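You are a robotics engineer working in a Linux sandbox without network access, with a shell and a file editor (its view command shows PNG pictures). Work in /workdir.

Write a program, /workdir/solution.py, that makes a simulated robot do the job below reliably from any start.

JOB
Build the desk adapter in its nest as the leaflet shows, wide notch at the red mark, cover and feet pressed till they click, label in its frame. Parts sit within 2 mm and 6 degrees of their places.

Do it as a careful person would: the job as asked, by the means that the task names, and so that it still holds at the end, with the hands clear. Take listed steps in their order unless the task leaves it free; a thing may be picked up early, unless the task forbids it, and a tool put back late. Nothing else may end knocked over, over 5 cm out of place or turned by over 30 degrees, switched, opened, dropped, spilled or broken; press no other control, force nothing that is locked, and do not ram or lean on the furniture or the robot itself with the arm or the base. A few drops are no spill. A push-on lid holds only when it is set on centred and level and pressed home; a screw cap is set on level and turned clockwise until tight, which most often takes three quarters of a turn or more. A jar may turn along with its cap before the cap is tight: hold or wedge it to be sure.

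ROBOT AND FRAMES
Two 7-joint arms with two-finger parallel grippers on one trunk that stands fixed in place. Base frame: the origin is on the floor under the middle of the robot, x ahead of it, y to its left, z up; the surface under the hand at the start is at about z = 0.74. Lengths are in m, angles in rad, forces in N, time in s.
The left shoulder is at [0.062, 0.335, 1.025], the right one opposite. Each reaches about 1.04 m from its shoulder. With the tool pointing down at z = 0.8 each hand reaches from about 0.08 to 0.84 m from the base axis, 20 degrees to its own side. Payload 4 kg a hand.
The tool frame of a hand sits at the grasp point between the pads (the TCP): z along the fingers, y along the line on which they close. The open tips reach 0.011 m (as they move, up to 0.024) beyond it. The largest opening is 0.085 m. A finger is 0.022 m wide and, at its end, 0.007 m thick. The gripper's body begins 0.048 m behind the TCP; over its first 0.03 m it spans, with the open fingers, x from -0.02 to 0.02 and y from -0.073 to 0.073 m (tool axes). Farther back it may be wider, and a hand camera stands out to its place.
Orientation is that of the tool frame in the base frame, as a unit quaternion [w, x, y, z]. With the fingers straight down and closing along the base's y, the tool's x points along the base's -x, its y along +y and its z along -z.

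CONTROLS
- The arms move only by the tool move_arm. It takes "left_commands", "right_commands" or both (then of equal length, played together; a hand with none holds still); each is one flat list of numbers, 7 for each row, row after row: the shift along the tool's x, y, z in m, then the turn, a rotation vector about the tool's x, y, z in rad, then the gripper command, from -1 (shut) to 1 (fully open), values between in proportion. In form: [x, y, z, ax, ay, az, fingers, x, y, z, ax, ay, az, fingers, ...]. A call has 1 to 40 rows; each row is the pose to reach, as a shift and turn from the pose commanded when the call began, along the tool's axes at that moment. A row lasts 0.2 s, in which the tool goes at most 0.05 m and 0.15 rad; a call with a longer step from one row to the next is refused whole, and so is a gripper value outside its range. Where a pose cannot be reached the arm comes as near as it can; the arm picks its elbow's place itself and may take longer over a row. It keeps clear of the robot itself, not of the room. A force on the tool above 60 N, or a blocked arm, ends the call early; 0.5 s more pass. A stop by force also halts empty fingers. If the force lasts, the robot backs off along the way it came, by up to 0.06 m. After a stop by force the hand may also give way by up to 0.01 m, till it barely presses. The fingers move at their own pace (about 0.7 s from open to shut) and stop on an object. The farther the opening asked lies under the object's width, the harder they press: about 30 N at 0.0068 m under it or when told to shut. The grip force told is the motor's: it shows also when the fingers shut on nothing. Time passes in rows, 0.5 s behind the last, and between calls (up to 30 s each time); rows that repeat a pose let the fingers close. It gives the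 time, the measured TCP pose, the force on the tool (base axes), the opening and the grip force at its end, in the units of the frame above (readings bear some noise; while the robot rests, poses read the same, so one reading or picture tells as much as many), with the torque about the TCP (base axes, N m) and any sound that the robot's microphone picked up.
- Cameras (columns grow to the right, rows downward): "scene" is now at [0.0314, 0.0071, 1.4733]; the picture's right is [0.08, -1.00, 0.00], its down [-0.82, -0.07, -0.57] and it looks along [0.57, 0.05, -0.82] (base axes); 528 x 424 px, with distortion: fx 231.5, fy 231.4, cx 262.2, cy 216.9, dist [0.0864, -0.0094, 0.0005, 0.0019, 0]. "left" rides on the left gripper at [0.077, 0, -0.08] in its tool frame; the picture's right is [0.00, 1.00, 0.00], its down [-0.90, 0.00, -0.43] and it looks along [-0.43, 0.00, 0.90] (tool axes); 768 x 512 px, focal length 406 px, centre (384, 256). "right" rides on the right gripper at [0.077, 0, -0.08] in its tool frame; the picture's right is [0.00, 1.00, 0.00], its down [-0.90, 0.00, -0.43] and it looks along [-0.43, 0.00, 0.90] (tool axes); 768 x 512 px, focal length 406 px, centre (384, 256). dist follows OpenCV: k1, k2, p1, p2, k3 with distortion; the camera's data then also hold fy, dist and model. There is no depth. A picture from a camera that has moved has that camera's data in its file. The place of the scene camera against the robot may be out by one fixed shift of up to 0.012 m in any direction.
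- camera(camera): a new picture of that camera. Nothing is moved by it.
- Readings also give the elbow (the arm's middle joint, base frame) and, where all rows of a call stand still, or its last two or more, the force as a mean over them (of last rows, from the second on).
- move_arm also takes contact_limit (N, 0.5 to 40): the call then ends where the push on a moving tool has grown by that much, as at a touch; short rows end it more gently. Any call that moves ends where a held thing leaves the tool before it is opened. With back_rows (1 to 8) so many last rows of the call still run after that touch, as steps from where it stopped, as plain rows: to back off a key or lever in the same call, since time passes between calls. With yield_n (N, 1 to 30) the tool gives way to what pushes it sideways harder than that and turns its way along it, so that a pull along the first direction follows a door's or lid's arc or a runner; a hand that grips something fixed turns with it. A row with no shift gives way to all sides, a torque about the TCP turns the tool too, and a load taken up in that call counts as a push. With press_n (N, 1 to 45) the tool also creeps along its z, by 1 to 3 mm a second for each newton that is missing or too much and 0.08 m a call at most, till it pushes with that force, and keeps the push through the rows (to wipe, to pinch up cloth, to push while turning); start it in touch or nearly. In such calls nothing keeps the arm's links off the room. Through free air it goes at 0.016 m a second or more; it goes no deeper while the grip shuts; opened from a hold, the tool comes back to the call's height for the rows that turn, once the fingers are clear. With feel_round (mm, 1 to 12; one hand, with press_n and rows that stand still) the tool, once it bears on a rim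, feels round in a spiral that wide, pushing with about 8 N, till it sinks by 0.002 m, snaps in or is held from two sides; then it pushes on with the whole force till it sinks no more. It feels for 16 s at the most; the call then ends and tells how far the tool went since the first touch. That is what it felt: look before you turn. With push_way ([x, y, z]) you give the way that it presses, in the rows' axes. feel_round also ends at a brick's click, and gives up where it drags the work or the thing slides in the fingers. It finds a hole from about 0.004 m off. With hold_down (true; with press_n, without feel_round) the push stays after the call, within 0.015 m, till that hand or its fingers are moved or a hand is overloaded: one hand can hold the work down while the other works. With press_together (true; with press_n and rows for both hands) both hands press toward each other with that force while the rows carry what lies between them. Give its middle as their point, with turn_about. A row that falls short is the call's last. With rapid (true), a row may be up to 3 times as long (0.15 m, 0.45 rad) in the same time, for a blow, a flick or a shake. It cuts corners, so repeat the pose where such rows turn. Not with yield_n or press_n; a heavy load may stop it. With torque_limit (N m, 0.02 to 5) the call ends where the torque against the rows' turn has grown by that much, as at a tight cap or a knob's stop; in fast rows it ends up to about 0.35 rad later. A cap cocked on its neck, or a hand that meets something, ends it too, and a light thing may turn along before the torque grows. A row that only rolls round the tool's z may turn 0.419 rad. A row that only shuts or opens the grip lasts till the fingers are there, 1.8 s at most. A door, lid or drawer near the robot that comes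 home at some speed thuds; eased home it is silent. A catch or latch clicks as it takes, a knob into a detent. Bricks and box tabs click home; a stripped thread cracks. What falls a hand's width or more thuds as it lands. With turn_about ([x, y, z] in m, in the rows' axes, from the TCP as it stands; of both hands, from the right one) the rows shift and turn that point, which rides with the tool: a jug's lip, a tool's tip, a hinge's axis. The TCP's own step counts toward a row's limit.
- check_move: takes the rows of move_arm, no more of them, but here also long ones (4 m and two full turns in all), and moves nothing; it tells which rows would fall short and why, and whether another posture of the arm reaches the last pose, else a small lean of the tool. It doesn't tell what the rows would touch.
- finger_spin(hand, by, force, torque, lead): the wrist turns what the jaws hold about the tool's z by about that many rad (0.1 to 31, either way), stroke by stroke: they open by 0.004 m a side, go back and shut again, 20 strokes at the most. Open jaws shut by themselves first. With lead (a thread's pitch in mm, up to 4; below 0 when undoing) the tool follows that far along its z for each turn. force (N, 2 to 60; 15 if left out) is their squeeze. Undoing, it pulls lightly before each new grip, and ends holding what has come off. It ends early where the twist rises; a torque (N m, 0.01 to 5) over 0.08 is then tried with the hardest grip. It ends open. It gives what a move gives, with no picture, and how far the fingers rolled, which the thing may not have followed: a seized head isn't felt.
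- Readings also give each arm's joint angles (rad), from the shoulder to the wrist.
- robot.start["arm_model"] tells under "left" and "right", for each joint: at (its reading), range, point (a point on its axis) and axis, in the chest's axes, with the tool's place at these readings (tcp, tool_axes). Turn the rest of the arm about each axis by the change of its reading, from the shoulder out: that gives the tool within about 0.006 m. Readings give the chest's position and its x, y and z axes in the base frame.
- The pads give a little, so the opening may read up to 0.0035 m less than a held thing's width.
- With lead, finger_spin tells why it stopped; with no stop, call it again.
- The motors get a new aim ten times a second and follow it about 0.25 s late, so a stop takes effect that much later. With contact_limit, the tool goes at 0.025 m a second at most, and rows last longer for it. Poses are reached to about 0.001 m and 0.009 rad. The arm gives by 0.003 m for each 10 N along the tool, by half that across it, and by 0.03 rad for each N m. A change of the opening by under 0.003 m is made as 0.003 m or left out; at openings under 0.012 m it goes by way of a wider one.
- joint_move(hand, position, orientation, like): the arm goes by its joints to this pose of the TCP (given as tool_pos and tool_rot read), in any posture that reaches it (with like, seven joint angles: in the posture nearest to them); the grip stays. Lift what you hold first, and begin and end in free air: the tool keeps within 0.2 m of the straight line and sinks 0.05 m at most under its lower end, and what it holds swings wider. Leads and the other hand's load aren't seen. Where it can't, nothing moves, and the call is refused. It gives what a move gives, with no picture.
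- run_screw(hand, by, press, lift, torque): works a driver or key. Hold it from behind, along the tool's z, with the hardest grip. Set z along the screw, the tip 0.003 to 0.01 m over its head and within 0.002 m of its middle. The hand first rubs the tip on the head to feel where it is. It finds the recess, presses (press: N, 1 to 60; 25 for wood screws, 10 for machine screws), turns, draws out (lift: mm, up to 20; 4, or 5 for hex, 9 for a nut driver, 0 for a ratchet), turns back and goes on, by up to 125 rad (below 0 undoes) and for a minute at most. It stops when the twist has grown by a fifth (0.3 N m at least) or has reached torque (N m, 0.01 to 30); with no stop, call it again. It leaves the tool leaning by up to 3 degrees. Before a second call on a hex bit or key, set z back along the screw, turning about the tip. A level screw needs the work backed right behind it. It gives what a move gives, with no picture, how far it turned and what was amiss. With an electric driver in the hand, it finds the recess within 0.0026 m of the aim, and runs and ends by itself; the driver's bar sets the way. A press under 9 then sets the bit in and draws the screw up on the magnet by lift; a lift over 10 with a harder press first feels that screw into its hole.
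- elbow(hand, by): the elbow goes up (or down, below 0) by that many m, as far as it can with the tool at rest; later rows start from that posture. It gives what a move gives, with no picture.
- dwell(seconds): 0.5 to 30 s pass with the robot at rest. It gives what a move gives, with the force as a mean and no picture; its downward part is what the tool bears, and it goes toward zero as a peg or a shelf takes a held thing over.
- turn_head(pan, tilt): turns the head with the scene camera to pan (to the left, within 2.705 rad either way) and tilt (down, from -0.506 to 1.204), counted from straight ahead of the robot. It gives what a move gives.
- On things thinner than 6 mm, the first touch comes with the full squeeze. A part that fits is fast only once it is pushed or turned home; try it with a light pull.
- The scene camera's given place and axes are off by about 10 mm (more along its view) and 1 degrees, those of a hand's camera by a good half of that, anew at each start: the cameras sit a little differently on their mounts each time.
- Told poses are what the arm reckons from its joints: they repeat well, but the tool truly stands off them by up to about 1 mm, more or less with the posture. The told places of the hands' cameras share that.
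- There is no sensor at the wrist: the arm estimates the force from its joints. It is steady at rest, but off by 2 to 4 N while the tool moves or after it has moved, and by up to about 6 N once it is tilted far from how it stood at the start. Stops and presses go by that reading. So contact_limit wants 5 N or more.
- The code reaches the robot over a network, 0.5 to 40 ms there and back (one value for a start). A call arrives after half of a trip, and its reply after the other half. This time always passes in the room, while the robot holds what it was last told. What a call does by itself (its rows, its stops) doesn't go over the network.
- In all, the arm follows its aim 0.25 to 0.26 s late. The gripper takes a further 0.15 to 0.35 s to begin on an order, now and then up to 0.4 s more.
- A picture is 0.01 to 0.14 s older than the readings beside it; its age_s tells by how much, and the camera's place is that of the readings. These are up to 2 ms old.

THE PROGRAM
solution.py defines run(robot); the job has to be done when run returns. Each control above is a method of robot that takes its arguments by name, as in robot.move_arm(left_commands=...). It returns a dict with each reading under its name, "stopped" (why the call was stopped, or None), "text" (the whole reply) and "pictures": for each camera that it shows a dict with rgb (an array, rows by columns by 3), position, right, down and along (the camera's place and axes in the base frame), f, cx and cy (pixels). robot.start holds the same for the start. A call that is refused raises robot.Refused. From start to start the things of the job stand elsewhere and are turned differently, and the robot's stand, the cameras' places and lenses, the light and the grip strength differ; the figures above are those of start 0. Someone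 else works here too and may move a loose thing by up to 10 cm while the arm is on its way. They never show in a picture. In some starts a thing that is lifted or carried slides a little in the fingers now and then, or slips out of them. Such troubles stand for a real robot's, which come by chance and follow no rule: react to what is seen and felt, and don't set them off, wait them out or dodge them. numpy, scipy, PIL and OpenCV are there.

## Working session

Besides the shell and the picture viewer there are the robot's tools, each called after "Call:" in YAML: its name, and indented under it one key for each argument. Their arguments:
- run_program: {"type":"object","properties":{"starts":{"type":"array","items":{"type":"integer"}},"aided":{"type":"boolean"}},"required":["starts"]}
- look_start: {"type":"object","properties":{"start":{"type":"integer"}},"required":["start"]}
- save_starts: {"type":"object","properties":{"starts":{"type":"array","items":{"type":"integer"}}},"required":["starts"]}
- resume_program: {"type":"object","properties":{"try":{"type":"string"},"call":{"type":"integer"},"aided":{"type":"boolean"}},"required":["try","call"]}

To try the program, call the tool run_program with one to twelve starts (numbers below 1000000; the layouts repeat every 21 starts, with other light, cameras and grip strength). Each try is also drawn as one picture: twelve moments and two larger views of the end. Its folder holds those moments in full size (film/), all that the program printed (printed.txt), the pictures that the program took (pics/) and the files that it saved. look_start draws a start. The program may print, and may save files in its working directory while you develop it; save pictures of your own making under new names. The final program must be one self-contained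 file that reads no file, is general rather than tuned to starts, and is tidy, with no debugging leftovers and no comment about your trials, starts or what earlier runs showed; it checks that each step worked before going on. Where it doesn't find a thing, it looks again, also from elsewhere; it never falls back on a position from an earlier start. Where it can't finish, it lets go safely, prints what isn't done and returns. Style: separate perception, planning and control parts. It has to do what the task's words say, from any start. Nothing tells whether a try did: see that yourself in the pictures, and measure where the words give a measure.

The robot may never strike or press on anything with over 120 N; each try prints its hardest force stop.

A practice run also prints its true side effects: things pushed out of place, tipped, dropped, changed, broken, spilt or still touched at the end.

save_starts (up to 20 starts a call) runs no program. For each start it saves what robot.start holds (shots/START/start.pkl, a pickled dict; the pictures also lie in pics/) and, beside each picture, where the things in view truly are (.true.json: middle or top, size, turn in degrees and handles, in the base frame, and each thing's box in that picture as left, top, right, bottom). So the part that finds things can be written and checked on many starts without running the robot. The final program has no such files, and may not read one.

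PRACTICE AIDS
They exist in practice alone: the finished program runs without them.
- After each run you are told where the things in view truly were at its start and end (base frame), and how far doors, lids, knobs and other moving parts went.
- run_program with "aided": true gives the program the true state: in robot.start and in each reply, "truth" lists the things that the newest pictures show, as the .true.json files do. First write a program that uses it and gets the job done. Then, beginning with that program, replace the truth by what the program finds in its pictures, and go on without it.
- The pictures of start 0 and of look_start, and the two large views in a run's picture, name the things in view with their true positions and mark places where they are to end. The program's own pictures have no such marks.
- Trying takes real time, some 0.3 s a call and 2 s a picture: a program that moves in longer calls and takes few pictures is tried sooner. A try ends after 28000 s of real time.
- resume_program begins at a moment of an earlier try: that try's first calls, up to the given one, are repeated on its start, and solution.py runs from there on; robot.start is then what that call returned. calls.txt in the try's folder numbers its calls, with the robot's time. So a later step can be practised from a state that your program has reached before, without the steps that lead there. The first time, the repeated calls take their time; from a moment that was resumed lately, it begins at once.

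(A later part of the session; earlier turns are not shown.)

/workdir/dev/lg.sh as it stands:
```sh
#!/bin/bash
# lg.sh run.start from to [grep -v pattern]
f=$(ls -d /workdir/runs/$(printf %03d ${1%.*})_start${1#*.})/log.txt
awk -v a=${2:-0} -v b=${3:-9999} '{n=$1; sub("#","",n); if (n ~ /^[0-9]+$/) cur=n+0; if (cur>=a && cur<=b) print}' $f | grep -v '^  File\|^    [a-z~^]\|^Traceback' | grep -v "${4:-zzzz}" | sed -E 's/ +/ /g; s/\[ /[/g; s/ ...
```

Call:
run_program:
  starts: [210,211,212,213,214,215]

```text
start 210: the program ran to its end; ended at 632 s after 385 calls; force stops 0; side effects: none; picture: runs/062_start210/film.png
truly, at the start (base frame, m): lower shell middle [0.424, -0.122, 0.749], turned 119.0 degrees; shield channel middle [0.697, -0.167, 0.752], turned -123.0 degrees; finished circuit board middle [0.403, -0.001, 0.75], turned 62.0 degrees; grey inlet middle [0.737, 0.03, 0.752], turned 7.0 degrees; orange output block middle [0.737, -0.069, 0.752], turned 153.0 degrees; blue thermal pad middle [0.707, 0.192, 0.759], turned -88.0 degrees; copper shield can middle [0.538, -0.197, 0.752], turned 22.0 degrees; rating label middle [0.53, 0.361, 0.816], turned -88.0 degrees; desk adapter cover middle [0.417, 0.137, 0.75], turned 26.0 degrees; rubber foot middle [0.584, 0.255, 0.746], turned -26.0 degrees; rubber foot middle [0.602, -0.016, 0.746], turned 26.0 degrees; rubber foot middle [0.504, 0.225, 0.746], turned -3.0 degrees; label feeder middle [0.585, 0.362, 0.777], turned -88.0 degrees; small parts holder middle [0.705, 0.237, 0.749], turned -88.0 degrees; mains inlet middle [0.532, 0.508, 0.758], turned -90.0 degrees; brown capacitor middle [0.596, 0.521, 0.764], turned -90.0 degrees
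truly, at the end (base frame, m): lower shell middle [0.611, 0.085, 0.761], turned -90.0 degrees; grey inlet middle [0.664, 0.084, 0.767], turned -91.0 degrees; rating label middle [0.611, 0.085, 0.791], turned -91.0 degrees; desk adapter cover middle [0.611, 0.085, 0.78], turned -91.0 degrees; rubber foot middle [0.66, 0.103, 0.793], turned -120.0 degrees; rubber foot middle [0.659, 0.065, 0.793], turned -60.0 degrees; rubber foot middle [0.562, 0.104, 0.793], turned -101.0 degrees; rubber foot middle [0.561, 0.066, 0.793], turned -129.0 degrees; mains inlet middle [0.532, 0.508, 0.758], turned -90.0 degrees; label feeder middle [0.585, 0.362, 0.777], turned -88.0 degrees; brown capacitor middle [0.596, 0.521, 0.764], turned -90.0 degrees; pink parts holder middle [0.6, 0.553, 0.745], turned -90.0 degrees; yellow transformer middle [0.662, 0.515, 0.762], turned -90.0 degrees; heat sink middle [0.662, 0.595, 0.762], turned -90.0 degrees
real 1061 todo 0 slips 0 aside 0 about 0 surveys 2

start 211: the program ran to its end; ended at 519 s after 336 calls; force stops 0; side effects: none; picture: runs/062_start211/film.png
truly, at the start (base frame, m): lower shell middle [0.464, 0.011, 0.749], turned 86.0 degrees; shield channel middle [0.727, -0.188, 0.752], turned 100.0 degrees; finished circuit board middle [0.611, -0.233, 0.75], turned -53.0 degrees; grey inlet middle [0.537, -0.097, 0.752], turned 100.0 degrees; orange output block middle [0.459, -0.258, 0.752], turned 58.0 degrees; blue thermal pad middle [0.747, 0.137, 0.759], turned -87.0 degrees; copper shield can middle [0.759, -0.289, 0.752], turned -133.0 degrees; rating label middle [0.536, 0.276, 0.816], turned -91.0 degrees; desk adapter cover middle [0.613, 0.127, 0.75], turned 93.0 degrees; rubber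 foot middle [0.688, 0.057, 0.746], turned 3.0 degrees; rubber foot middle [0.793, -0.025, 0.746], turned 115.0 degrees; rubber foot middle [0.781, 0.027, 0.746], turned 50.0 degrees; label feeder middle [0.591, 0.275, 0.777], turned -91.0 degrees; mains inlet middle [0.582, 0.408, 0.758], turned -90.0 degrees; green capacitor middle [0.582, 0.453, 0.76], turned -90.0 degrees; brown capacitor middle [0.646, 0.421, 0.764], turned -90.0 degrees
truly, at the end (base frame, m): lower shell middle [0.661, -0.015, 0.761], turned -90.0 degrees; rating label middle [0.66, -0.014, 0.791], turned -91.0 degrees; desk adapter cover middle [0.661, -0.015, 0.78], turned -90.0 degrees; rubber foot middle [0.612, 0.004, 0.793], turned 27.0 degrees; rubber foot middle [0.71, 0.005, 0.792], turned 95.0 degrees; rubber foot middle [0.612, -0.034, 0.793], turned 157.0 degrees; rubber foot middle [0.71, -0.034, 0.793], turned 29.0 degrees; green capacitor middle [0.582, 0.453, 0.76], turned -90.0 degrees; mains inlet middle [0.582, 0.408, 0.758], turned -90.0 degrees; blue film capacitor middle [0.582, 0.498, 0.757], turned -90.0 degrees; brown capacitor middle [0.646, 0.421, 0.764], turned -90.0 degrees; label feeder middle [0.591, 0.275, 0.777], turned -91.0 degrees; green capacitor middle [0.646, 0.501, 0.76], turned -90.0 degrees; pink parts holder middle [0.65, 0.453, 0.745], turned -90.0 degrees; yellow transformer middle [0.712, 0.415, 0.762], turned -90.0 degrees; heat sink middle [0.712, 0.495, 0.762], turned -90.0 degrees
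real 903 todo 0 slips 0 aside 0 about 0 surveys 1

start 212: the program ran to its end; ended at 605 s after 383 calls; force stops 0; side effects: none; picture: runs/062_start212/film.png
truly, at the start (base frame, m): lower shell middle [0.435, 0.061, 0.749], turned 86.0 degrees; shield channel middle [0.526, -0.073, 0.752], turned -93.0 degrees; finished circuit board middle [0.676, -0.043, 0.75], turned 109.0 degrees; grey inlet middle [0.583, -0.135, 0.752], turned 10.0 degrees; orange output block middle [0.586, -0.184, 0.752], turned 134.0 degrees; blue thermal pad middle [0.713, 0.241, 0.759], turned -88.0 degrees; copper shield can middle [0.509, -0.166, 0.752], turned 159.0 degrees; rating label middle [0.536, 0.383, 0.816], turned -95.0 degrees; desk adapter cover middle [0.444, 0.174, 0.75], turned -44.0 degrees; rubber foot middle [0.746, 0.115, 0.746], turned 175.0 degrees; rubber foot middle [0.75, 0.397, 0.746], turned 155.0 degrees; rubber foot middle [0.497, 0.303, 0.746], turned -40.0 degrees; rubber foot middle [0.535, 0.282, 0.746], turned -155.0 degrees; label feeder middle [0.591, 0.379, 0.777], turned -95.0 degrees; mains inlet middle [0.532, 0.508, 0.758], turned -90.0 degrees; brown capacitor middle [0.596, 0.521, 0.764], turned -90.0 degrees
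truly, at the end (base frame, m): lower shell middle [0.611, 0.085, 0.761], turned -90.0 degrees; rating label middle [0.61, 0.085, 0.791], turned -90.0 degrees; desk adapter cover middle [0.611, 0.085, 0.78], turned -90.0 degrees; rubber foot middle [0.562, 0.104, 0.793], turned -163.0 degrees; rubber foot middle [0.66, 0.104, 0.793], turned 62.0 degrees; rubber foot middle [0.66, 0.066, 0.793], turned 96.0 degrees; rubber foot middle [0.562, 0.066, 0.793], turned 117.0 degrees; mains inlet middle [0.532, 0.508, 0.758], turned -90.0 degrees; green capacitor middle [0.532, 0.553, 0.76], turned -90.0 degrees; label feeder middle [0.591, 0.379, 0.777], turned -95.0 degrees; blue film capacitor middle [0.532, 0.598, 0.757], turned -90.0 degrees; brown capacitor middle [0.596, 0.521, 0.764], turned -90.0 degrees; pink parts holder middle [0.6, 0.553, 0.745], turned -90.0 degrees; yellow transformer middle [0.662, 0.515, 0.762], turned -90.0 degrees; heat sink middle [0.662, 0.595, 0.762], turned -90.0 degrees; small parts holder middle [0.711, 0.286, 0.749], turned -88.0 degrees
real 1030 todo 0 slips 0 aside 0 about 1 surveys 1

start 213: the program ran to its end; ended at 762 s after 462 calls; force stops 0; side effects: none; picture: runs/062_start213/film.png
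truly, at the start (base frame, m): lower shell middle [0.794, -0.209, 0.749], turned -165.0 degrees; shield channel middle [0.785, 0.042, 0.752], turned -93.0 degrees; finished circuit board middle [0.494, -0.148, 0.75], turned -49.0 degrees; grey inlet middle [0.56, -0.244, 0.752], turned -147.0 degrees; orange output block middle [0.795, -0.064, 0.752], turned -53.0 degrees; blue thermal pad middle [0.664, 0.248, 0.759], turned -97.0 degrees; copper shield can middle [0.474, 0.045, 0.752], turned -161.0 degrees; rating label middle [0.47, 0.345, 0.816], turned -80.0 degrees; desk adapter cover middle [0.488, 0.195, 0.75], turned 174.0 degrees; rubber foot middle [0.528, 0.028, 0.746], turned 110.0 degrees; rubber foot middle [0.589, 0.007, 0.746], turned -43.0 degrees; rubber foot middle [0.617, 0.363, 0.746], turned -39.0 degrees; rubber foot middle [0.563, 0.114, 0.746], turned 119.0 degrees; label feeder middle [0.525, 0.355, 0.777], turned -80.0 degrees; small parts holder middle [0.669, 0.293, 0.749], turned -97.0 degrees; mains inlet middle [0.582, 0.508, 0.758], turned -90.0 degrees
truly, at the end (base frame, m): lower shell middle [0.661, 0.084, 0.761], turned -90.0 degrees; rating label middle [0.66, 0.085, 0.791], turned -93.0 degrees; desk adapter cover middle [0.661, 0.084, 0.78], turned -90.0 degrees; rubber foot middle [0.71, 0.103, 0.793], turned -153.0 degrees; rubber foot middle [0.71, 0.065, 0.793], turned 153.0 degrees; rubber foot middle [0.612, 0.065, 0.793], turned -56.0 degrees; rubber foot middle [0.612, 0.103, 0.793], turned -151.0 degrees; label feeder middle [0.524, 0.355, 0.777], turned -80.0 degrees; mains inlet middle [0.582, 0.508, 0.758], turned -90.0 degrees; green capacitor middle [0.582, 0.553, 0.76], turned -90.0 degrees; brown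 capacitor middle [0.646, 0.521, 0.764], turned -90.0 degrees; pink parts holder middle [0.65, 0.553, 0.745], turned -90.0 degrees; green capacitor middle [0.646, 0.601, 0.76], turned -90.0 degrees; yellow transformer middle [0.712, 0.515, 0.762], turned -90.0 degrees; small parts holder middle [0.669, 0.293, 0.749], turned -97.0 degrees; heat sink middle [0.712, 0.595, 0.762], turned -90.0 degrees
real 1278 todo 0 slips 0 aside 0 about 2 surveys 1

start 214: the program ran to its end; ended at 589 s after 382 calls; force stops 0; side effects: none; picture: runs/062_start214/film.png
truly, at the start (base frame, m): lower shell middle [0.61, -0.178, 0.749], turned 4.0 degrees; shield channel middle [0.417, 0.028, 0.752], turned -98.0 degrees; finished circuit board middle [0.564, 0.23, 0.75], turned -100.0 degrees; grey inlet middle [0.542, -0.219, 0.752], turned 40.0 degrees; orange output block middle [0.741, 0.05, 0.752], turned 94.0 degrees; blue thermal pad middle [0.715, 0.195, 0.759], turned -90.0 degrees; copper shield can middle [0.688, -0.154, 0.752], turned 57.0 degrees; rating label middle [0.45, 0.361, 0.816], turned -80.0 degrees; desk adapter cover middle [0.447, 0.142, 0.75], turned 170.0 degrees; rubber foot middle [0.751, 0.131, 0.746], turned 126.0 degrees; rubber foot middle [0.718, 0.055, 0.746], turned -25.0 degrees; rubber foot middle [0.646, 0.171, 0.746], turned -174.0 degrees; label feeder middle [0.504, 0.37, 0.777], turned -80.0 degrees; small parts holder middle [0.715, 0.24, 0.749], turned -90.0 degrees
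truly, at the end (base frame, m): lower shell middle [0.611, 0.085, 0.761], turned -90.0 degrees; rating label middle [0.61, 0.085, 0.791], turned -90.0 degrees; desk adapter cover middle [0.611, 0.085, 0.78], turned -90.0 degrees; rubber foot middle [0.66, 0.103, 0.793], turned 144.0 degrees; rubber foot middle [0.562, 0.066, 0.793], turned -36.0 degrees; rubber foot middle [0.66, 0.065, 0.793], turned -150.0 degrees; rubber foot middle [0.562, 0.104, 0.793], turned -172.0 degrees; label feeder middle [0.504, 0.37, 0.777], turned -80.0 degrees; mains inlet middle [0.532, 0.508, 0.758], turned -90.0 degrees; green capacitor middle [0.532, 0.553, 0.76], turned -90.0 degrees; brown capacitor middle [0.596, 0.521, 0.764], turned -90.0 degrees; pink parts holder middle [0.6, 0.553, 0.745], turned -90.0 degrees; yellow transformer middle [0.662, 0.515, 0.762], turned -90.0 degrees; heat sink middle [0.662, 0.595, 0.762], turned -90.0 degrees
real 955 todo 0 slips 0 aside 0 about 0 surveys 1

start 215: the program ran to its end; ended at 492 s after 321 calls; force stops 0; side effects: none; picture: runs/062_start215/film.png
truly, at the start (base frame, m): lower shell middle [0.415, 0.04, 0.749], turned 109.0 degrees; shield channel middle [0.626, -0.104, 0.752], turned 146.0 degrees; finished circuit board middle [0.711, -0.009, 0.75], turned -105.0 degrees; grey inlet middle [0.473, -0.092, 0.752], turned -81.0 degrees; orange output block middle [0.461, -0.047, 0.752], turned 14.0 degrees; blue thermal pad middle [0.702, 0.234, 0.759], turned -86.0 degrees; copper shield can middle [0.741, 0.123, 0.752], turned -178.0 degrees; rating label middle [0.485, 0.432, 0.816], turned -105.0 degrees; desk adapter cover middle [0.529, 0.275, 0.75], turned -86.0 degrees;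 rubber foot middle [0.385, 0.219, 0.746], turned -58.0 degrees; rubber foot middle [0.635, 0.289, 0.746], turned -50.0 degrees; rubber foot middle [0.433, 0.242, 0.746], turned -67.0 degrees; rubber foot middle [0.766, 0.363, 0.746], turned -57.0 degrees; label feeder middle [0.538, 0.419, 0.777], turned -105.0 degrees; small parts holder middle [0.699, 0.279, 0.749], turned -86.0 degrees; mains inlet middle [0.532, 0.558, 0.758], turned -90.0 degrees
truly, at the end (base frame, m): lower shell middle [0.611, 0.135, 0.761], turned -90.0 degrees; grey inlet middle [0.665, 0.135, 0.767], turned -90.0 degrees; rating label middle [0.61, 0.136, 0.791], turned -90.0 degrees; desk adapter cover middle [0.611, 0.135, 0.78], turned -90.0 degrees; rubber foot middle [0.66, 0.116, 0.793], turned -148.0 degrees; rubber foot middle [0.562, 0.116, 0.793], turned -47.0 degrees; rubber foot middle [0.66, 0.154, 0.793], turned -161.0 degrees; rubber foot middle [0.562, 0.154, 0.793], turned -80.0 degrees; label feeder middle [0.538, 0.419, 0.777], turned -105.0 degrees; mains inlet middle [0.532, 0.558, 0.758], turned -90.0 degrees; brown capacitor middle [0.596, 0.571, 0.764], turned -90.0 degrees; pink parts holder middle [0.6, 0.603, 0.745], turned -90.0 degrees; yellow transformer middle [0.662, 0.565, 0.762], turned -90.0 degrees; heat sink middle [0.662, 0.645, 0.762], turned -90.0 degrees; small parts holder middle [0.699, 0.279, 0.749], turned -86.0 degrees
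real 798 todo 0 slips 0 aside 0 about 0 surveys 1
```

```bash
cd /workdir/dev; for s in 210 211 212 213 214 215; do echo == $s; grep -a -E "L pin|L down|L peel|L take|TANGLED|UNFOLD|ABOUT|PRESS|pick False|SLID|blocked|NOT SEEN" ../runs/062_start$s/log.txt | cut -c1-170 | tail -22; grep -a inspect ../runs/062_start$s/log.txt | tail -1; done
```

```text
== 210
  71   136  SLID m0.67 [ 0.25  0.06 -0.44  0.46 -0.42  0.02] marks 45
 188   327  SLID m0.86 [-0.06  0.15  5.76  0.    0.02 -0.08] marks 242
 192   332  SLID m0.81 [-0.14  0.   -0.31 -0.04 -3.99  0.03] marks 225
 216   374  SLID m0.48 [-0.37  0.45 -2.31 -0.    0.54  0.  ] marks 67
 226   390 PRESS True
 249   422  SLID m0.53 [-0.37  0.1  -1.57 -0.01  0.64  0.  ] marks 69
 259   439 PRESS True
 278   462  SLID m0.50 [-1.26  0.18 -2.21  0.01 -0.07 -0.  ] marks 66
 288   477 PRESS True
 307   500  SLID m0.46 [-1.47  0.12 -2.6   0.01  0.12 -0.  ] marks 60
 317   516 PRESS True
 323   531  UNFOLD True right [0.771, 0.983, 0.002, 1.785, 0.506, -1.239, 1.391]
 332   545 L take True [489.95 357.   826.27] [-0.14  0.74 -0.    0.01 -0.01  0.37]
 341   558 L down True lead [-0.  -0.   1.2] at [-0.37  0.18 -0.76  0.21 -0.12  1.36]
 345   564 L pin [-0.62  0.67  0.54] F [-4.4  2.6 10. ]
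 354   572 L down True lead [ 0.25 -0.27  0.98] at [ 0.57  0.01 -0.19  0.41  0.36  0.74]
 358   578 L pin [ 0.    0.8  -0.22] F [-4.7  2.4 11.2]
 363   585 L peel True
 367   600  UNFOLD True right [-0.344, 0.14, 0.014, 1.885, 0.002, 1.117, 0.36]
 372   610 PRESS False
 377   619 PRESS False
 382   627 PRESS False
 384   628 inspect True [-0.43  0.32  0.03 -0.   -0.   -0.71] m0.99 free [-0.43  0.47  0.25 -0.09 -0.12 -0.72] m0.99 tint 0.98/25
== 211
  17    58  TANGLED right [ 0.42 -0.28  1.24] [0.164, 1.058, -1.086, 1.51, 0.995, 1.183, 1.415]
  18    59  TANGLED right [ 0.43 -0.28  1.22] [0.145, 1.093, -1.14, 1.501, 1.033, 1.225, 1.632]
  20    60  TANGLED right [ 0.43 -0.28  1.21] [0.154, 1.126, -1.107, 1.517, 1.065, 1.18, 1.613]
  21    62  TANGLED right [ 0.44 -0.28  1.2 ] [0.162, 1.161, -1.077, 1.52, 1.086, 1.143, 1.595]
  22    64  TANGLED right [ 0.44 -0.28  1.2 ] [0.162, 1.162, -1.077, 1.517, 1.084, 1.147, 1.599]
  24    65  TANGLED right [ 0.44 -0.28  1.21] [0.161, 1.14, -1.091, 1.513, 1.063, 1.166, 1.609]
  78   136  TANGLED right [ 0.34 -0.51  1.28] [-0.548, 0.934, -1.229, 1.929, 1.023, 1.094, 1.45]
  80   137  TANGLED right [ 0.36 -0.51  1.26] [-0.515, 0.984, -1.154, 1.958, 1.103, 1.025, 1.398]
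  81   138  TANGLED right [ 0.36 -0.51  1.25] [-0.515, 1.012, -1.141, 1.969, 1.141, 1.005, 1.367]
  82   140  TANGLED right [ 0.36 -0.51  1.25] [-0.515, 1.012, -1.141, 1.969, 1.141, 1.005, 1.367]
  84   141  TANGLED right [ 0.36 -0.51  1.26] [-0.527, 0.988, -1.168, 1.96, 1.103, 1.028, 1.391]
 287   432  UNFOLD True right [0.803, 0.927, 0.005, 2.065, 0.239, -1.422, 1.531]
 296   445 L take True [494.28 277.84 826.26] [-0.28 -0.48 -0.    0.15 -0.02  0.1 ]
 305   458 L down True lead [-0.  -0.   1.2] at [-0.98  0.26 -0.8   0.26 -0.19  1.09]
 309   464 L pin [-0.06 -0.11 -1.7 ] F [-4.2  1.   9.7]
 314   471 L peel True
 318   488  UNFOLD True right [-0.325, 0.14, 0.04, 1.881, -0.005, 1.121, 0.372]
 323   498 PRESS False
 328   506 PRESS False
 333   514 PRESS False
 335   516 inspect True [-0.22 -0.07 -0.08  0.02 -0.   -1.25] m0.99 free [ 0.45  2.88  4.89  0.04 -0.55 -1.21] m0.85 tint 0.88/25
== 212
  43    92 ABOUT channel [439.66 -31.55 739.34] y85 t0 s0.95 m1.00
  90   172  SLID m0.68 [-0.19  0.07 -0.01  0.09  0.59 -0.13] marks 40
 105   196  TANGLED right [ 0.44 -0.2   1.16] [0.349, 1.251, -1.157, 0.906, 1.061, 1.468, 1.983]
 107   197  TANGLED right [ 0.44 -0.2   1.16] [0.349, 1.258, -1.152, 0.913, 1.065, 1.456, 1.977]
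 109   200  TANGLED right [ 0.44 -0.21  1.15] [0.335, 1.279, -1.134, 0.958, 1.079, 1.395, 1.957]
 111   201  TANGLED right [ 0.44 -0.21  1.15] [0.337, 1.279, -1.133, 0.96, 1.079, 1.393, 1.953]
 112   203  TANGLED right [ 0.43 -0.2   1.18] [0.349, 1.215, -1.145, 0.908, 1.031, 1.47, 1.988]
 113   205  TANGLED right [ 0.43 -0.2   1.18] [0.347, 1.213, -1.143, 0.911, 1.03, 1.468, 1.984]
 116   213  UNFOLD True right [-0.396, 0.14, -0.037, 1.885, 0.003, 1.115, 0.36]
 148   261 pick False w 34.3 pad [712.34 240.72 757.56] y92 t0 s0.85 m1.00
 272   435 PRESS True
 321   505  UNFOLD True right [1.035, 0.983, 0.028, 1.778, -0.056, -1.185, 1.566]
 330   518 L take True [495.98 386.72 825.73] [ 0.04 -0.41 -0.01  0.17 -0.02  0.47]
 339   532 L down True lead [-0.  -0.   1.2] at [0.33 0.49 0.83 0.76 0.07 1.13]
 343   537 L pin [0.12 0.94 0.11] F [-1.7 -1.6  9.8]
 352   546 L down True lead [-0.05 -0.38  1.15] at [ 0.01 -0.58  0.74  0.2   0.3   0.98]
 356   551 L pin [-0.08 -0.15 -0.58] F [-1.1  2.2 10.7]
 361   559 L peel True
 365   574  UNFOLD True right [-0.293, 0.138, 0.08, 1.887, -0.012, 1.115, 0.374]
 370   584 PRESS False
 375   592 PRESS False
 380   600 PRESS False
 382   602 inspect True [-0.08  0.06 -0.12  0.02  0.    0.3 ] m0.97 free [-0.32  2.73  5.21  1.94  1.71 -0.7 ] m0.84 tint 0.80/25
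== 213
  24    66 ABOUT shell [ 715.7  -223.84  739.22] y-171 t0 s0.81 m0.10
 274   425 pick False w 28.8 foot [617.91 362.46 752.39] y139 t180 s0.71 m0.09
 282   444 pick False w 28.8 foot [618.24 362.66 752.47] y-105 t180 s0.71 m0.09
 314   510 pick False w 11.5 foot [453.69  -4.36 752.47] y-138 t180 s0.82 m0.11
 322   521 ABOUT foot [501.81  49.07 752.17] y43 t180 s0.87 m0.09
 394   643 PRESS True
 400   658  UNFOLD True right [0.709, 0.969, -0.023, 1.859, 0.707, -1.318, 1.377]
 409   671 L take True [431.33 337.89 826.12] [ 0.37  0.13 -0.    0.05 -0.02  0.31]
 418   685 L down True lead [-0.  -0.   1.2] at [-0.14 -0.08 -0.5   0.61  0.22  1.13]
 422   691 L pin [0.52 0.69 0.02] F [-3.8  1.2 10.1]
 431   700 L down True lead [-0.21 -0.28  1.19] at [ 0.16 -0.21 -0.84  0.31 -0.14  0.89]
 435   706 L pin [-0.27  0.04 -1.57] F [-1.2  1.8  9.7]
 440   713 L peel True
 444   729  UNFOLD True right [-0.375, 0.138, -0.016, 1.883, 0.003, 1.117, 0.361]
 449   740 PRESS False
 454   748 PRESS False
 459   757 PRESS False
 461   758 inspect True [-0.74 -0.26 -0.13  0.01 -0.01 -2.63] m0.98 free [-0.74 -0.34 -0.36 -0.09  0.13 -2.64] m0.99 tint 0.92/25
== 214
  98   160  TANGLED right [ 0.39 -0.49  1.23] [-0.442, 1.066, -1.18, 1.538, 0.881, 1.216, 1.375]
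 100   161  TANGLED right [ 0.4  -0.5   1.21] [-0.429, 1.133, -1.154, 1.557, 0.948, 1.173, 1.384]
 101   163  TANGLED right [ 0.4 -0.5  1.2] [-0.428, 1.154, -1.141, 1.56, 0.962, 1.15, 1.391]
 102   164  TANGLED right [ 0.4 -0.5  1.2] [-0.428, 1.152, -1.141, 1.56, 0.96, 1.15, 1.391]
 104   166  TANGLED right [ 0.4  -0.5   1.21] [-0.431, 1.129, -1.155, 1.552, 0.937, 1.175, 1.401]
 259   387  TANGLED right [ 0.47 -0.4   1.07] [-0.143, 1.477, -1.241, 0.869, 0.473, 0.93, 1.208]
 260   388  TANGLED right [ 0.47 -0.4   1.06] [-0.134, 1.491, -1.25, 0.853, 0.473, 0.925, 1.234]
 262   390  TANGLED right [ 0.48 -0.39  1.04] [-0.129, 1.55, -1.271, 0.824, 0.51, 0.925, 1.267]
 263   393  TANGLED right [ 0.48 -0.39  1.03] [-0.127, 1.576, -1.264, 0.819, 0.508, 0.909, 1.285]
 264   394  TANGLED right [ 0.48 -0.39  1.03] [-0.129, 1.578, -1.265, 0.824, 0.508, 0.906, 1.285]
 266   395  TANGLED right [ 0.48 -0.4   1.04] [-0.133, 1.552, -1.264, 0.836, 0.501, 0.913, 1.267]
 327   490 PRESS True
 333   504  UNFOLD True right [0.918, 0.944, -0.01, 1.979, 0.302, -1.358, 1.51]
 342   518 L take True [409.34 354.06 825.9 ] [ 0.24  0.29 -0.01  0.03 -0.01 -0.25]
 351   531 L down True lead [-0.  -0.   1.2] at [ 0.47 -0.19  0.78  0.42  0.2   1.27]
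 355   537 L pin [-0.17 -0.2   0.08] F [-3.7  2.6  9.3]
 360   544 L peel True
 364   558  UNFOLD True right [-0.403, 0.14, -0.045, 1.881, 0.003, 1.119, 0.356]
 369   569 PRESS False
 374   576 PRESS False
 379   584 PRESS False
 381   586 inspect True [-0.1  -0.19 -0.15  0.03 -0.    0.39] m0.98 free [-0.2   3.09  5.91  0.65  2.2  -1.13] m0.80 tint 0.89/25
== 215
   0     0  TANGLED left [0.28 0.54 1.31] [2.351, -0.831, 1.417, 1.651, 0.819, 1.63, 2.197]
   3     7  TANGLED left [0.28 0.54 1.31] [2.351, -0.831, 1.417, 1.651, 0.819, 1.63, 2.197]
   4    15  UNFOLD True left [-0.314, 0.138, 0.056, 1.885, -0.007, 1.119, 0.37]
  71   131  SLID m0.70 [ 0.02  0.03 -0.09 -0.02 -0.25  0.02] marks 36
 272   404  UNFOLD True right [1.171, 1.009, 0.003, 1.695, -0.23, -1.143, 1.662]
 281   418 L take True [445.67 441.11 826.51] [ 1.02  0.92 -0.01  0.11 -0.06 -0.26]
 290   432 L down True lead [-0.  -0.   1.2] at [-0.21 -0.08 -0.29  0.27  0.17  1.08]
 294   438 L pin [-0.41  0.63  0.68] F [-4.4  1.3 10. ]
 299   445 L peel True
 303   460  UNFOLD True right [-0.34, 0.14, 0.026, 1.883, -0.003, 1.117, 0.365]
 308   471 PRESS False
 313   479 PRESS False
 318   487 PRESS False
 320   489 inspect True [-0.98  0.21  0.05  0.01 -0.   -0.53] m0.99 free [ 0.12  3.89  8.31  4.78  1.15 -1.  ] m0.86 tint 0.92/25
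```

View /workdir/runs/062_start213/film.png

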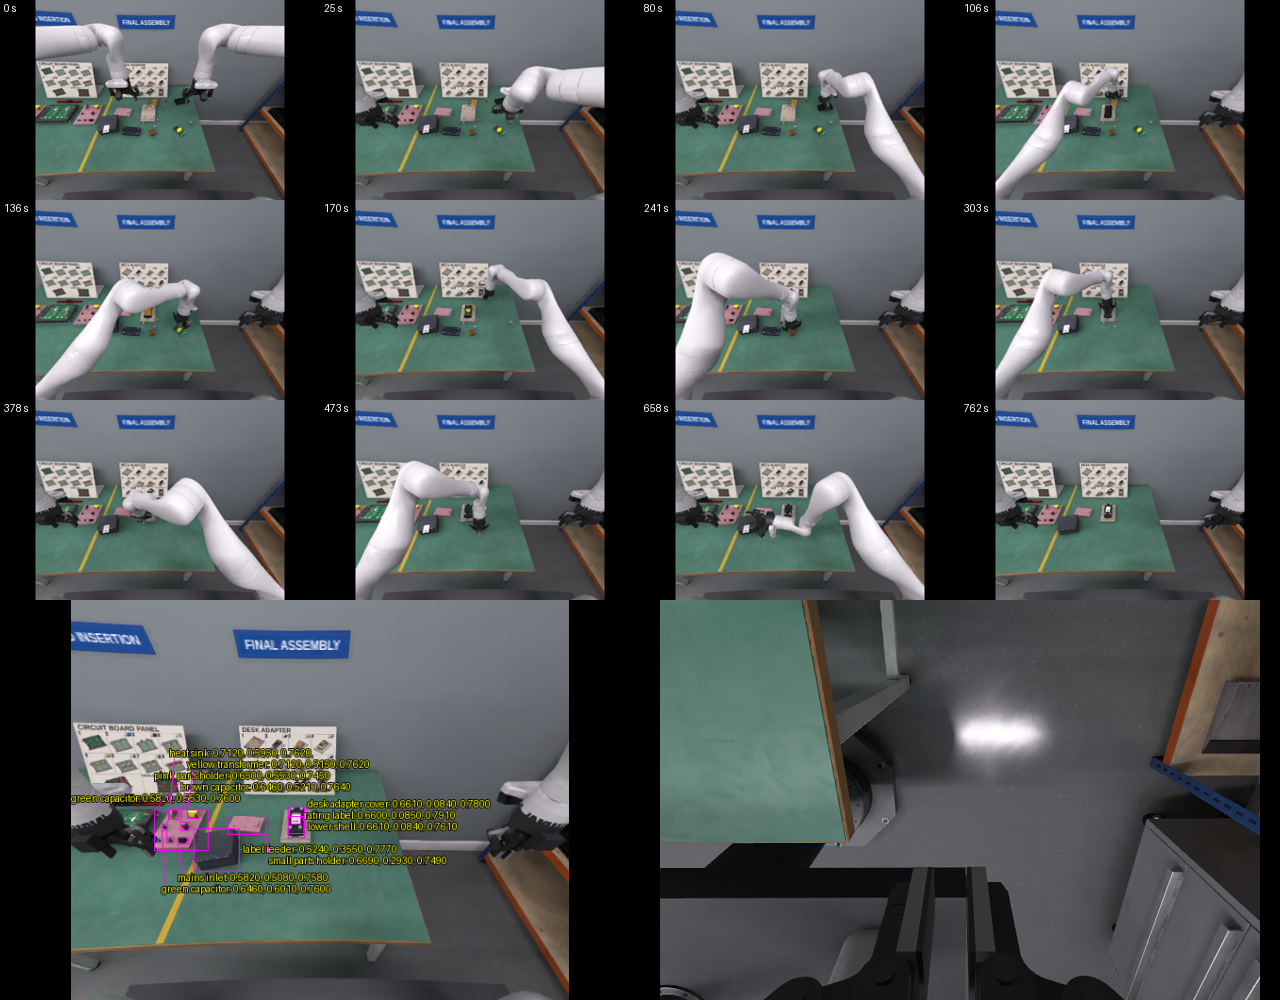

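```bash
cd /workdir/dev; W=170 ./lg.sh 62.213 262 400 "miss|held|probe" | head -70; W=170 ./lg.sh 62.212 140 160
```

```text
 263 399 set_in True click True
 265 401 inspect True [0.1 0.2 0.9 -0. -0. -0.] m0.7 free [0.1 -0.8 5.1 -9.8 -0.0 0.0] m0.7 tint 1.00/16
 265 401 === STEP 11 rubber foot
 272 414 close True foot [617.9 362.4 752.3] y139 t180 s0.7 m0.09
 272 414 plan ('left', 'relay', 'lean -0/0 roll -0 head -0 open 16')
 274 425 pick False w 28.8 foot [617.9 362.4 752.3] y139 t180 s0.7 m0.09
 280 433 close True foot [618.2 362.6 752.4] y-105 t180 s0.7 m0.09
 280 433 plan ('left', 'relay', 'lean -0/0 roll -0 head -0 open 16')
 282 444 pick False w 28.8 foot [618.2 362.6 752.4] y-105 t180 s0.7 m0.09
 288 452 close True foot [617.9 363.0 752.1] y115 t180 s0.7 m0.07
 288 452 plan ('left', 'relay', 'lean -10/-10 roll -0 head -0 open 16')
 292 466 probe True F [-4. 1.1 -0.2] end [1.3 0.0 0.3]
 294 468 held m0.6 [-0.6 -0.1 -0.0 -0.0 -0.0 0.0] marks 80
 295 470 pick True w 12.4 foot [617.4 363.1 766.6] y-110 t180 s0.7 m0.07
 #299 {'contact_limit': 5}  touch
 299 476 probe False F [-1.4 0.2 -0.2] end [-0.5 0.6 2.8]
 305 484 close True foot [454.8 -5.2 752.3] y-10 t180 s0.8 m0.11
 305 484 plan ('right', 'relay', 'lean 50/-40 roll -0 head 90 open 16')
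 311 505 probe True F [-4.8 2.1 4.8] end [-0.6 -0.2 1.5]
 314 510 pick False w 11.5 foot [453.6 -4.3 752.4] y-138 t180 s0.8 m0.11
 322 521 ABOUT foot [501.8 49.0 752.1] y43 t180 s0.8 m0.09
 322 521 close False foot [455.9 0.7 746.4] y-42 t90 s0.0 m0.00
 326 528 close True foot [501.1 49.8 752.2] y-159 t180 s0.8 m0.08
 326 528 plan ('left', 'relay', 'lean 50/-40 roll -0 head 45 open 16')
 #333 {'contact_limit': 7}  touch
 333 552 probe False F [-0.3 -1.4 -1.9] end [-1.3 0.1 3.6]
 335 554 held m0.5 [0.2 -0.0 0.3 0. 0.0 0.0] marks 49
 336 555 pick True w 12.1 foot [502.2 48.1 767.3] y13 t180 s0.8 m0.08
 #343 {'contact_limit': 5}  touch
 343 565 probe False F [-0.7 -0.9 -0.2] end [0.6 -0.4 1.0]
 350 574 close True foot [460.0 -1.0 746.6] y-45 t90 s0.8 m0.21
 350 574 plan ('left', 'relay', 'lean 20/-28 roll -0 head -0 open 16')
 354 587 probe True F [-0.9 -1. -1.4] end [0.2 0.1 0.2]
 356 589 held m0.4 [-0.7 0.1 -0.0 -0. 0.0 0.0] marks 76
 357 590 pick True w 12.4 foot [458.4 -0.0 762.0] y-44 t90 s0.8 m0.21
 #362 {'contact_limit': 5}  touch
 362 597 probe False F [-1.3 2.5 1.] end [0.3 0.6 3.4]
 368 605 close True foot [458.6 -3.5 741.6] y-90 t42 s0.8 m0.12
 368 605 plan ('left', 'final', 'lean 22/-20 roll -0 head 90 open 16')
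 372 612 probe True F [-0.8 -0.2 -1.7] end [0.2 0.7 -0.4]
 374 614 held m0.4 [-0.4 -0.0 0.3 -0. 0.0 0.] marks 68
 375 615 pick True w 12.4 foot [458.6 -4.1 756.1] y-90 t42 s0.8 m0.12
 378 619 miss [0.5 -0.4 16.9 0.0 0.3 -0.] lag [-1.3 1.0 0.5] k0.8 base [0.8 0.7 -0.2]
 380 621 miss [-0.5 -0.3 9.6 0.1 -0.1 0.] lag [-0.9 1.3 0.7] k0.9 base [0.9 0.7 -0.2]
 381 623 probe True F [-1. 0.7 3.9] end [1.3 -0.6 2.3]
 382 623 miss [0.1 0.8 0.8 0.0 -0.1 0.] lag [-0.9 0.7 -2.2] k0.8 base [1.1 0.6 -0.0]
 384 625 miss [0.3 0.6 0.2 -0.1 -0.3 0.] lag [-0.2 0.0 -10.9] k0.9 base [1.2 0.8 -0.1]
 387 630 set_in True click False
 389 632 inspect True [0.3 0.7 1.3 0. -0.0 0.] m0.8 free [0.4 1.6 2.2 0.5 -0.4 1.1] m0.8 tint 0.92/16
 #392 {'contact_limit': 6}  touch
 392 639 probe False F [-0.9 -1.3 1.5] end [-0.5 0.2 5.1]
 #393 {'press_n': 35} heard: snap
 394 643 PRESS True
 396 645 inspect True [0.8 0.0 0.8 -0.0 0.0 -0.] m0.7 free [0.9 -0.2 1.5 -1.4 0.8 -0.7] m0.8 tint 1.00/16
 396 645 === LABEL
 398 647 close True feeder [528.7 356.3 739.1] y-80 t0 s0.9 m0.33
 400 658 UNFOLD True right [0.709, 0.969, -0.023, 1.859, 0.707, -1.318, 1.377]
 140 251 close True pad [712.1 240.6 757.5] y2 t0 s0.8 m1.00
 140 251 plan ('left', 'final', 'lean 0/0 roll 0 head -90 open 16')
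 144 256 probe True F [1.3 -1. 2.5] end [-2.8 1.4 0.1]
 148 261 pick False w 34.3 pad [712.3 240.7 757.5] y92 t0 s0.8 m1.00
 153 270 close True pad [712.7 240.8 757.6] y92 t0 s0.9 m1.00
 153 270 plan ('left', 'final', 'lean -0/0 roll 0 head -90 open 16')
 157 277 probe True F [0. -1.1 2.1] end [-2.4 1.8 0.4]
 159 279 held m0.9 [0.0 0. -0.2 0. -0.1 -0.] marks 44
 160 280 pick True w 24.1 pad [712.7 241.0 772.7] y3 t1 s0.9 m1.00
```

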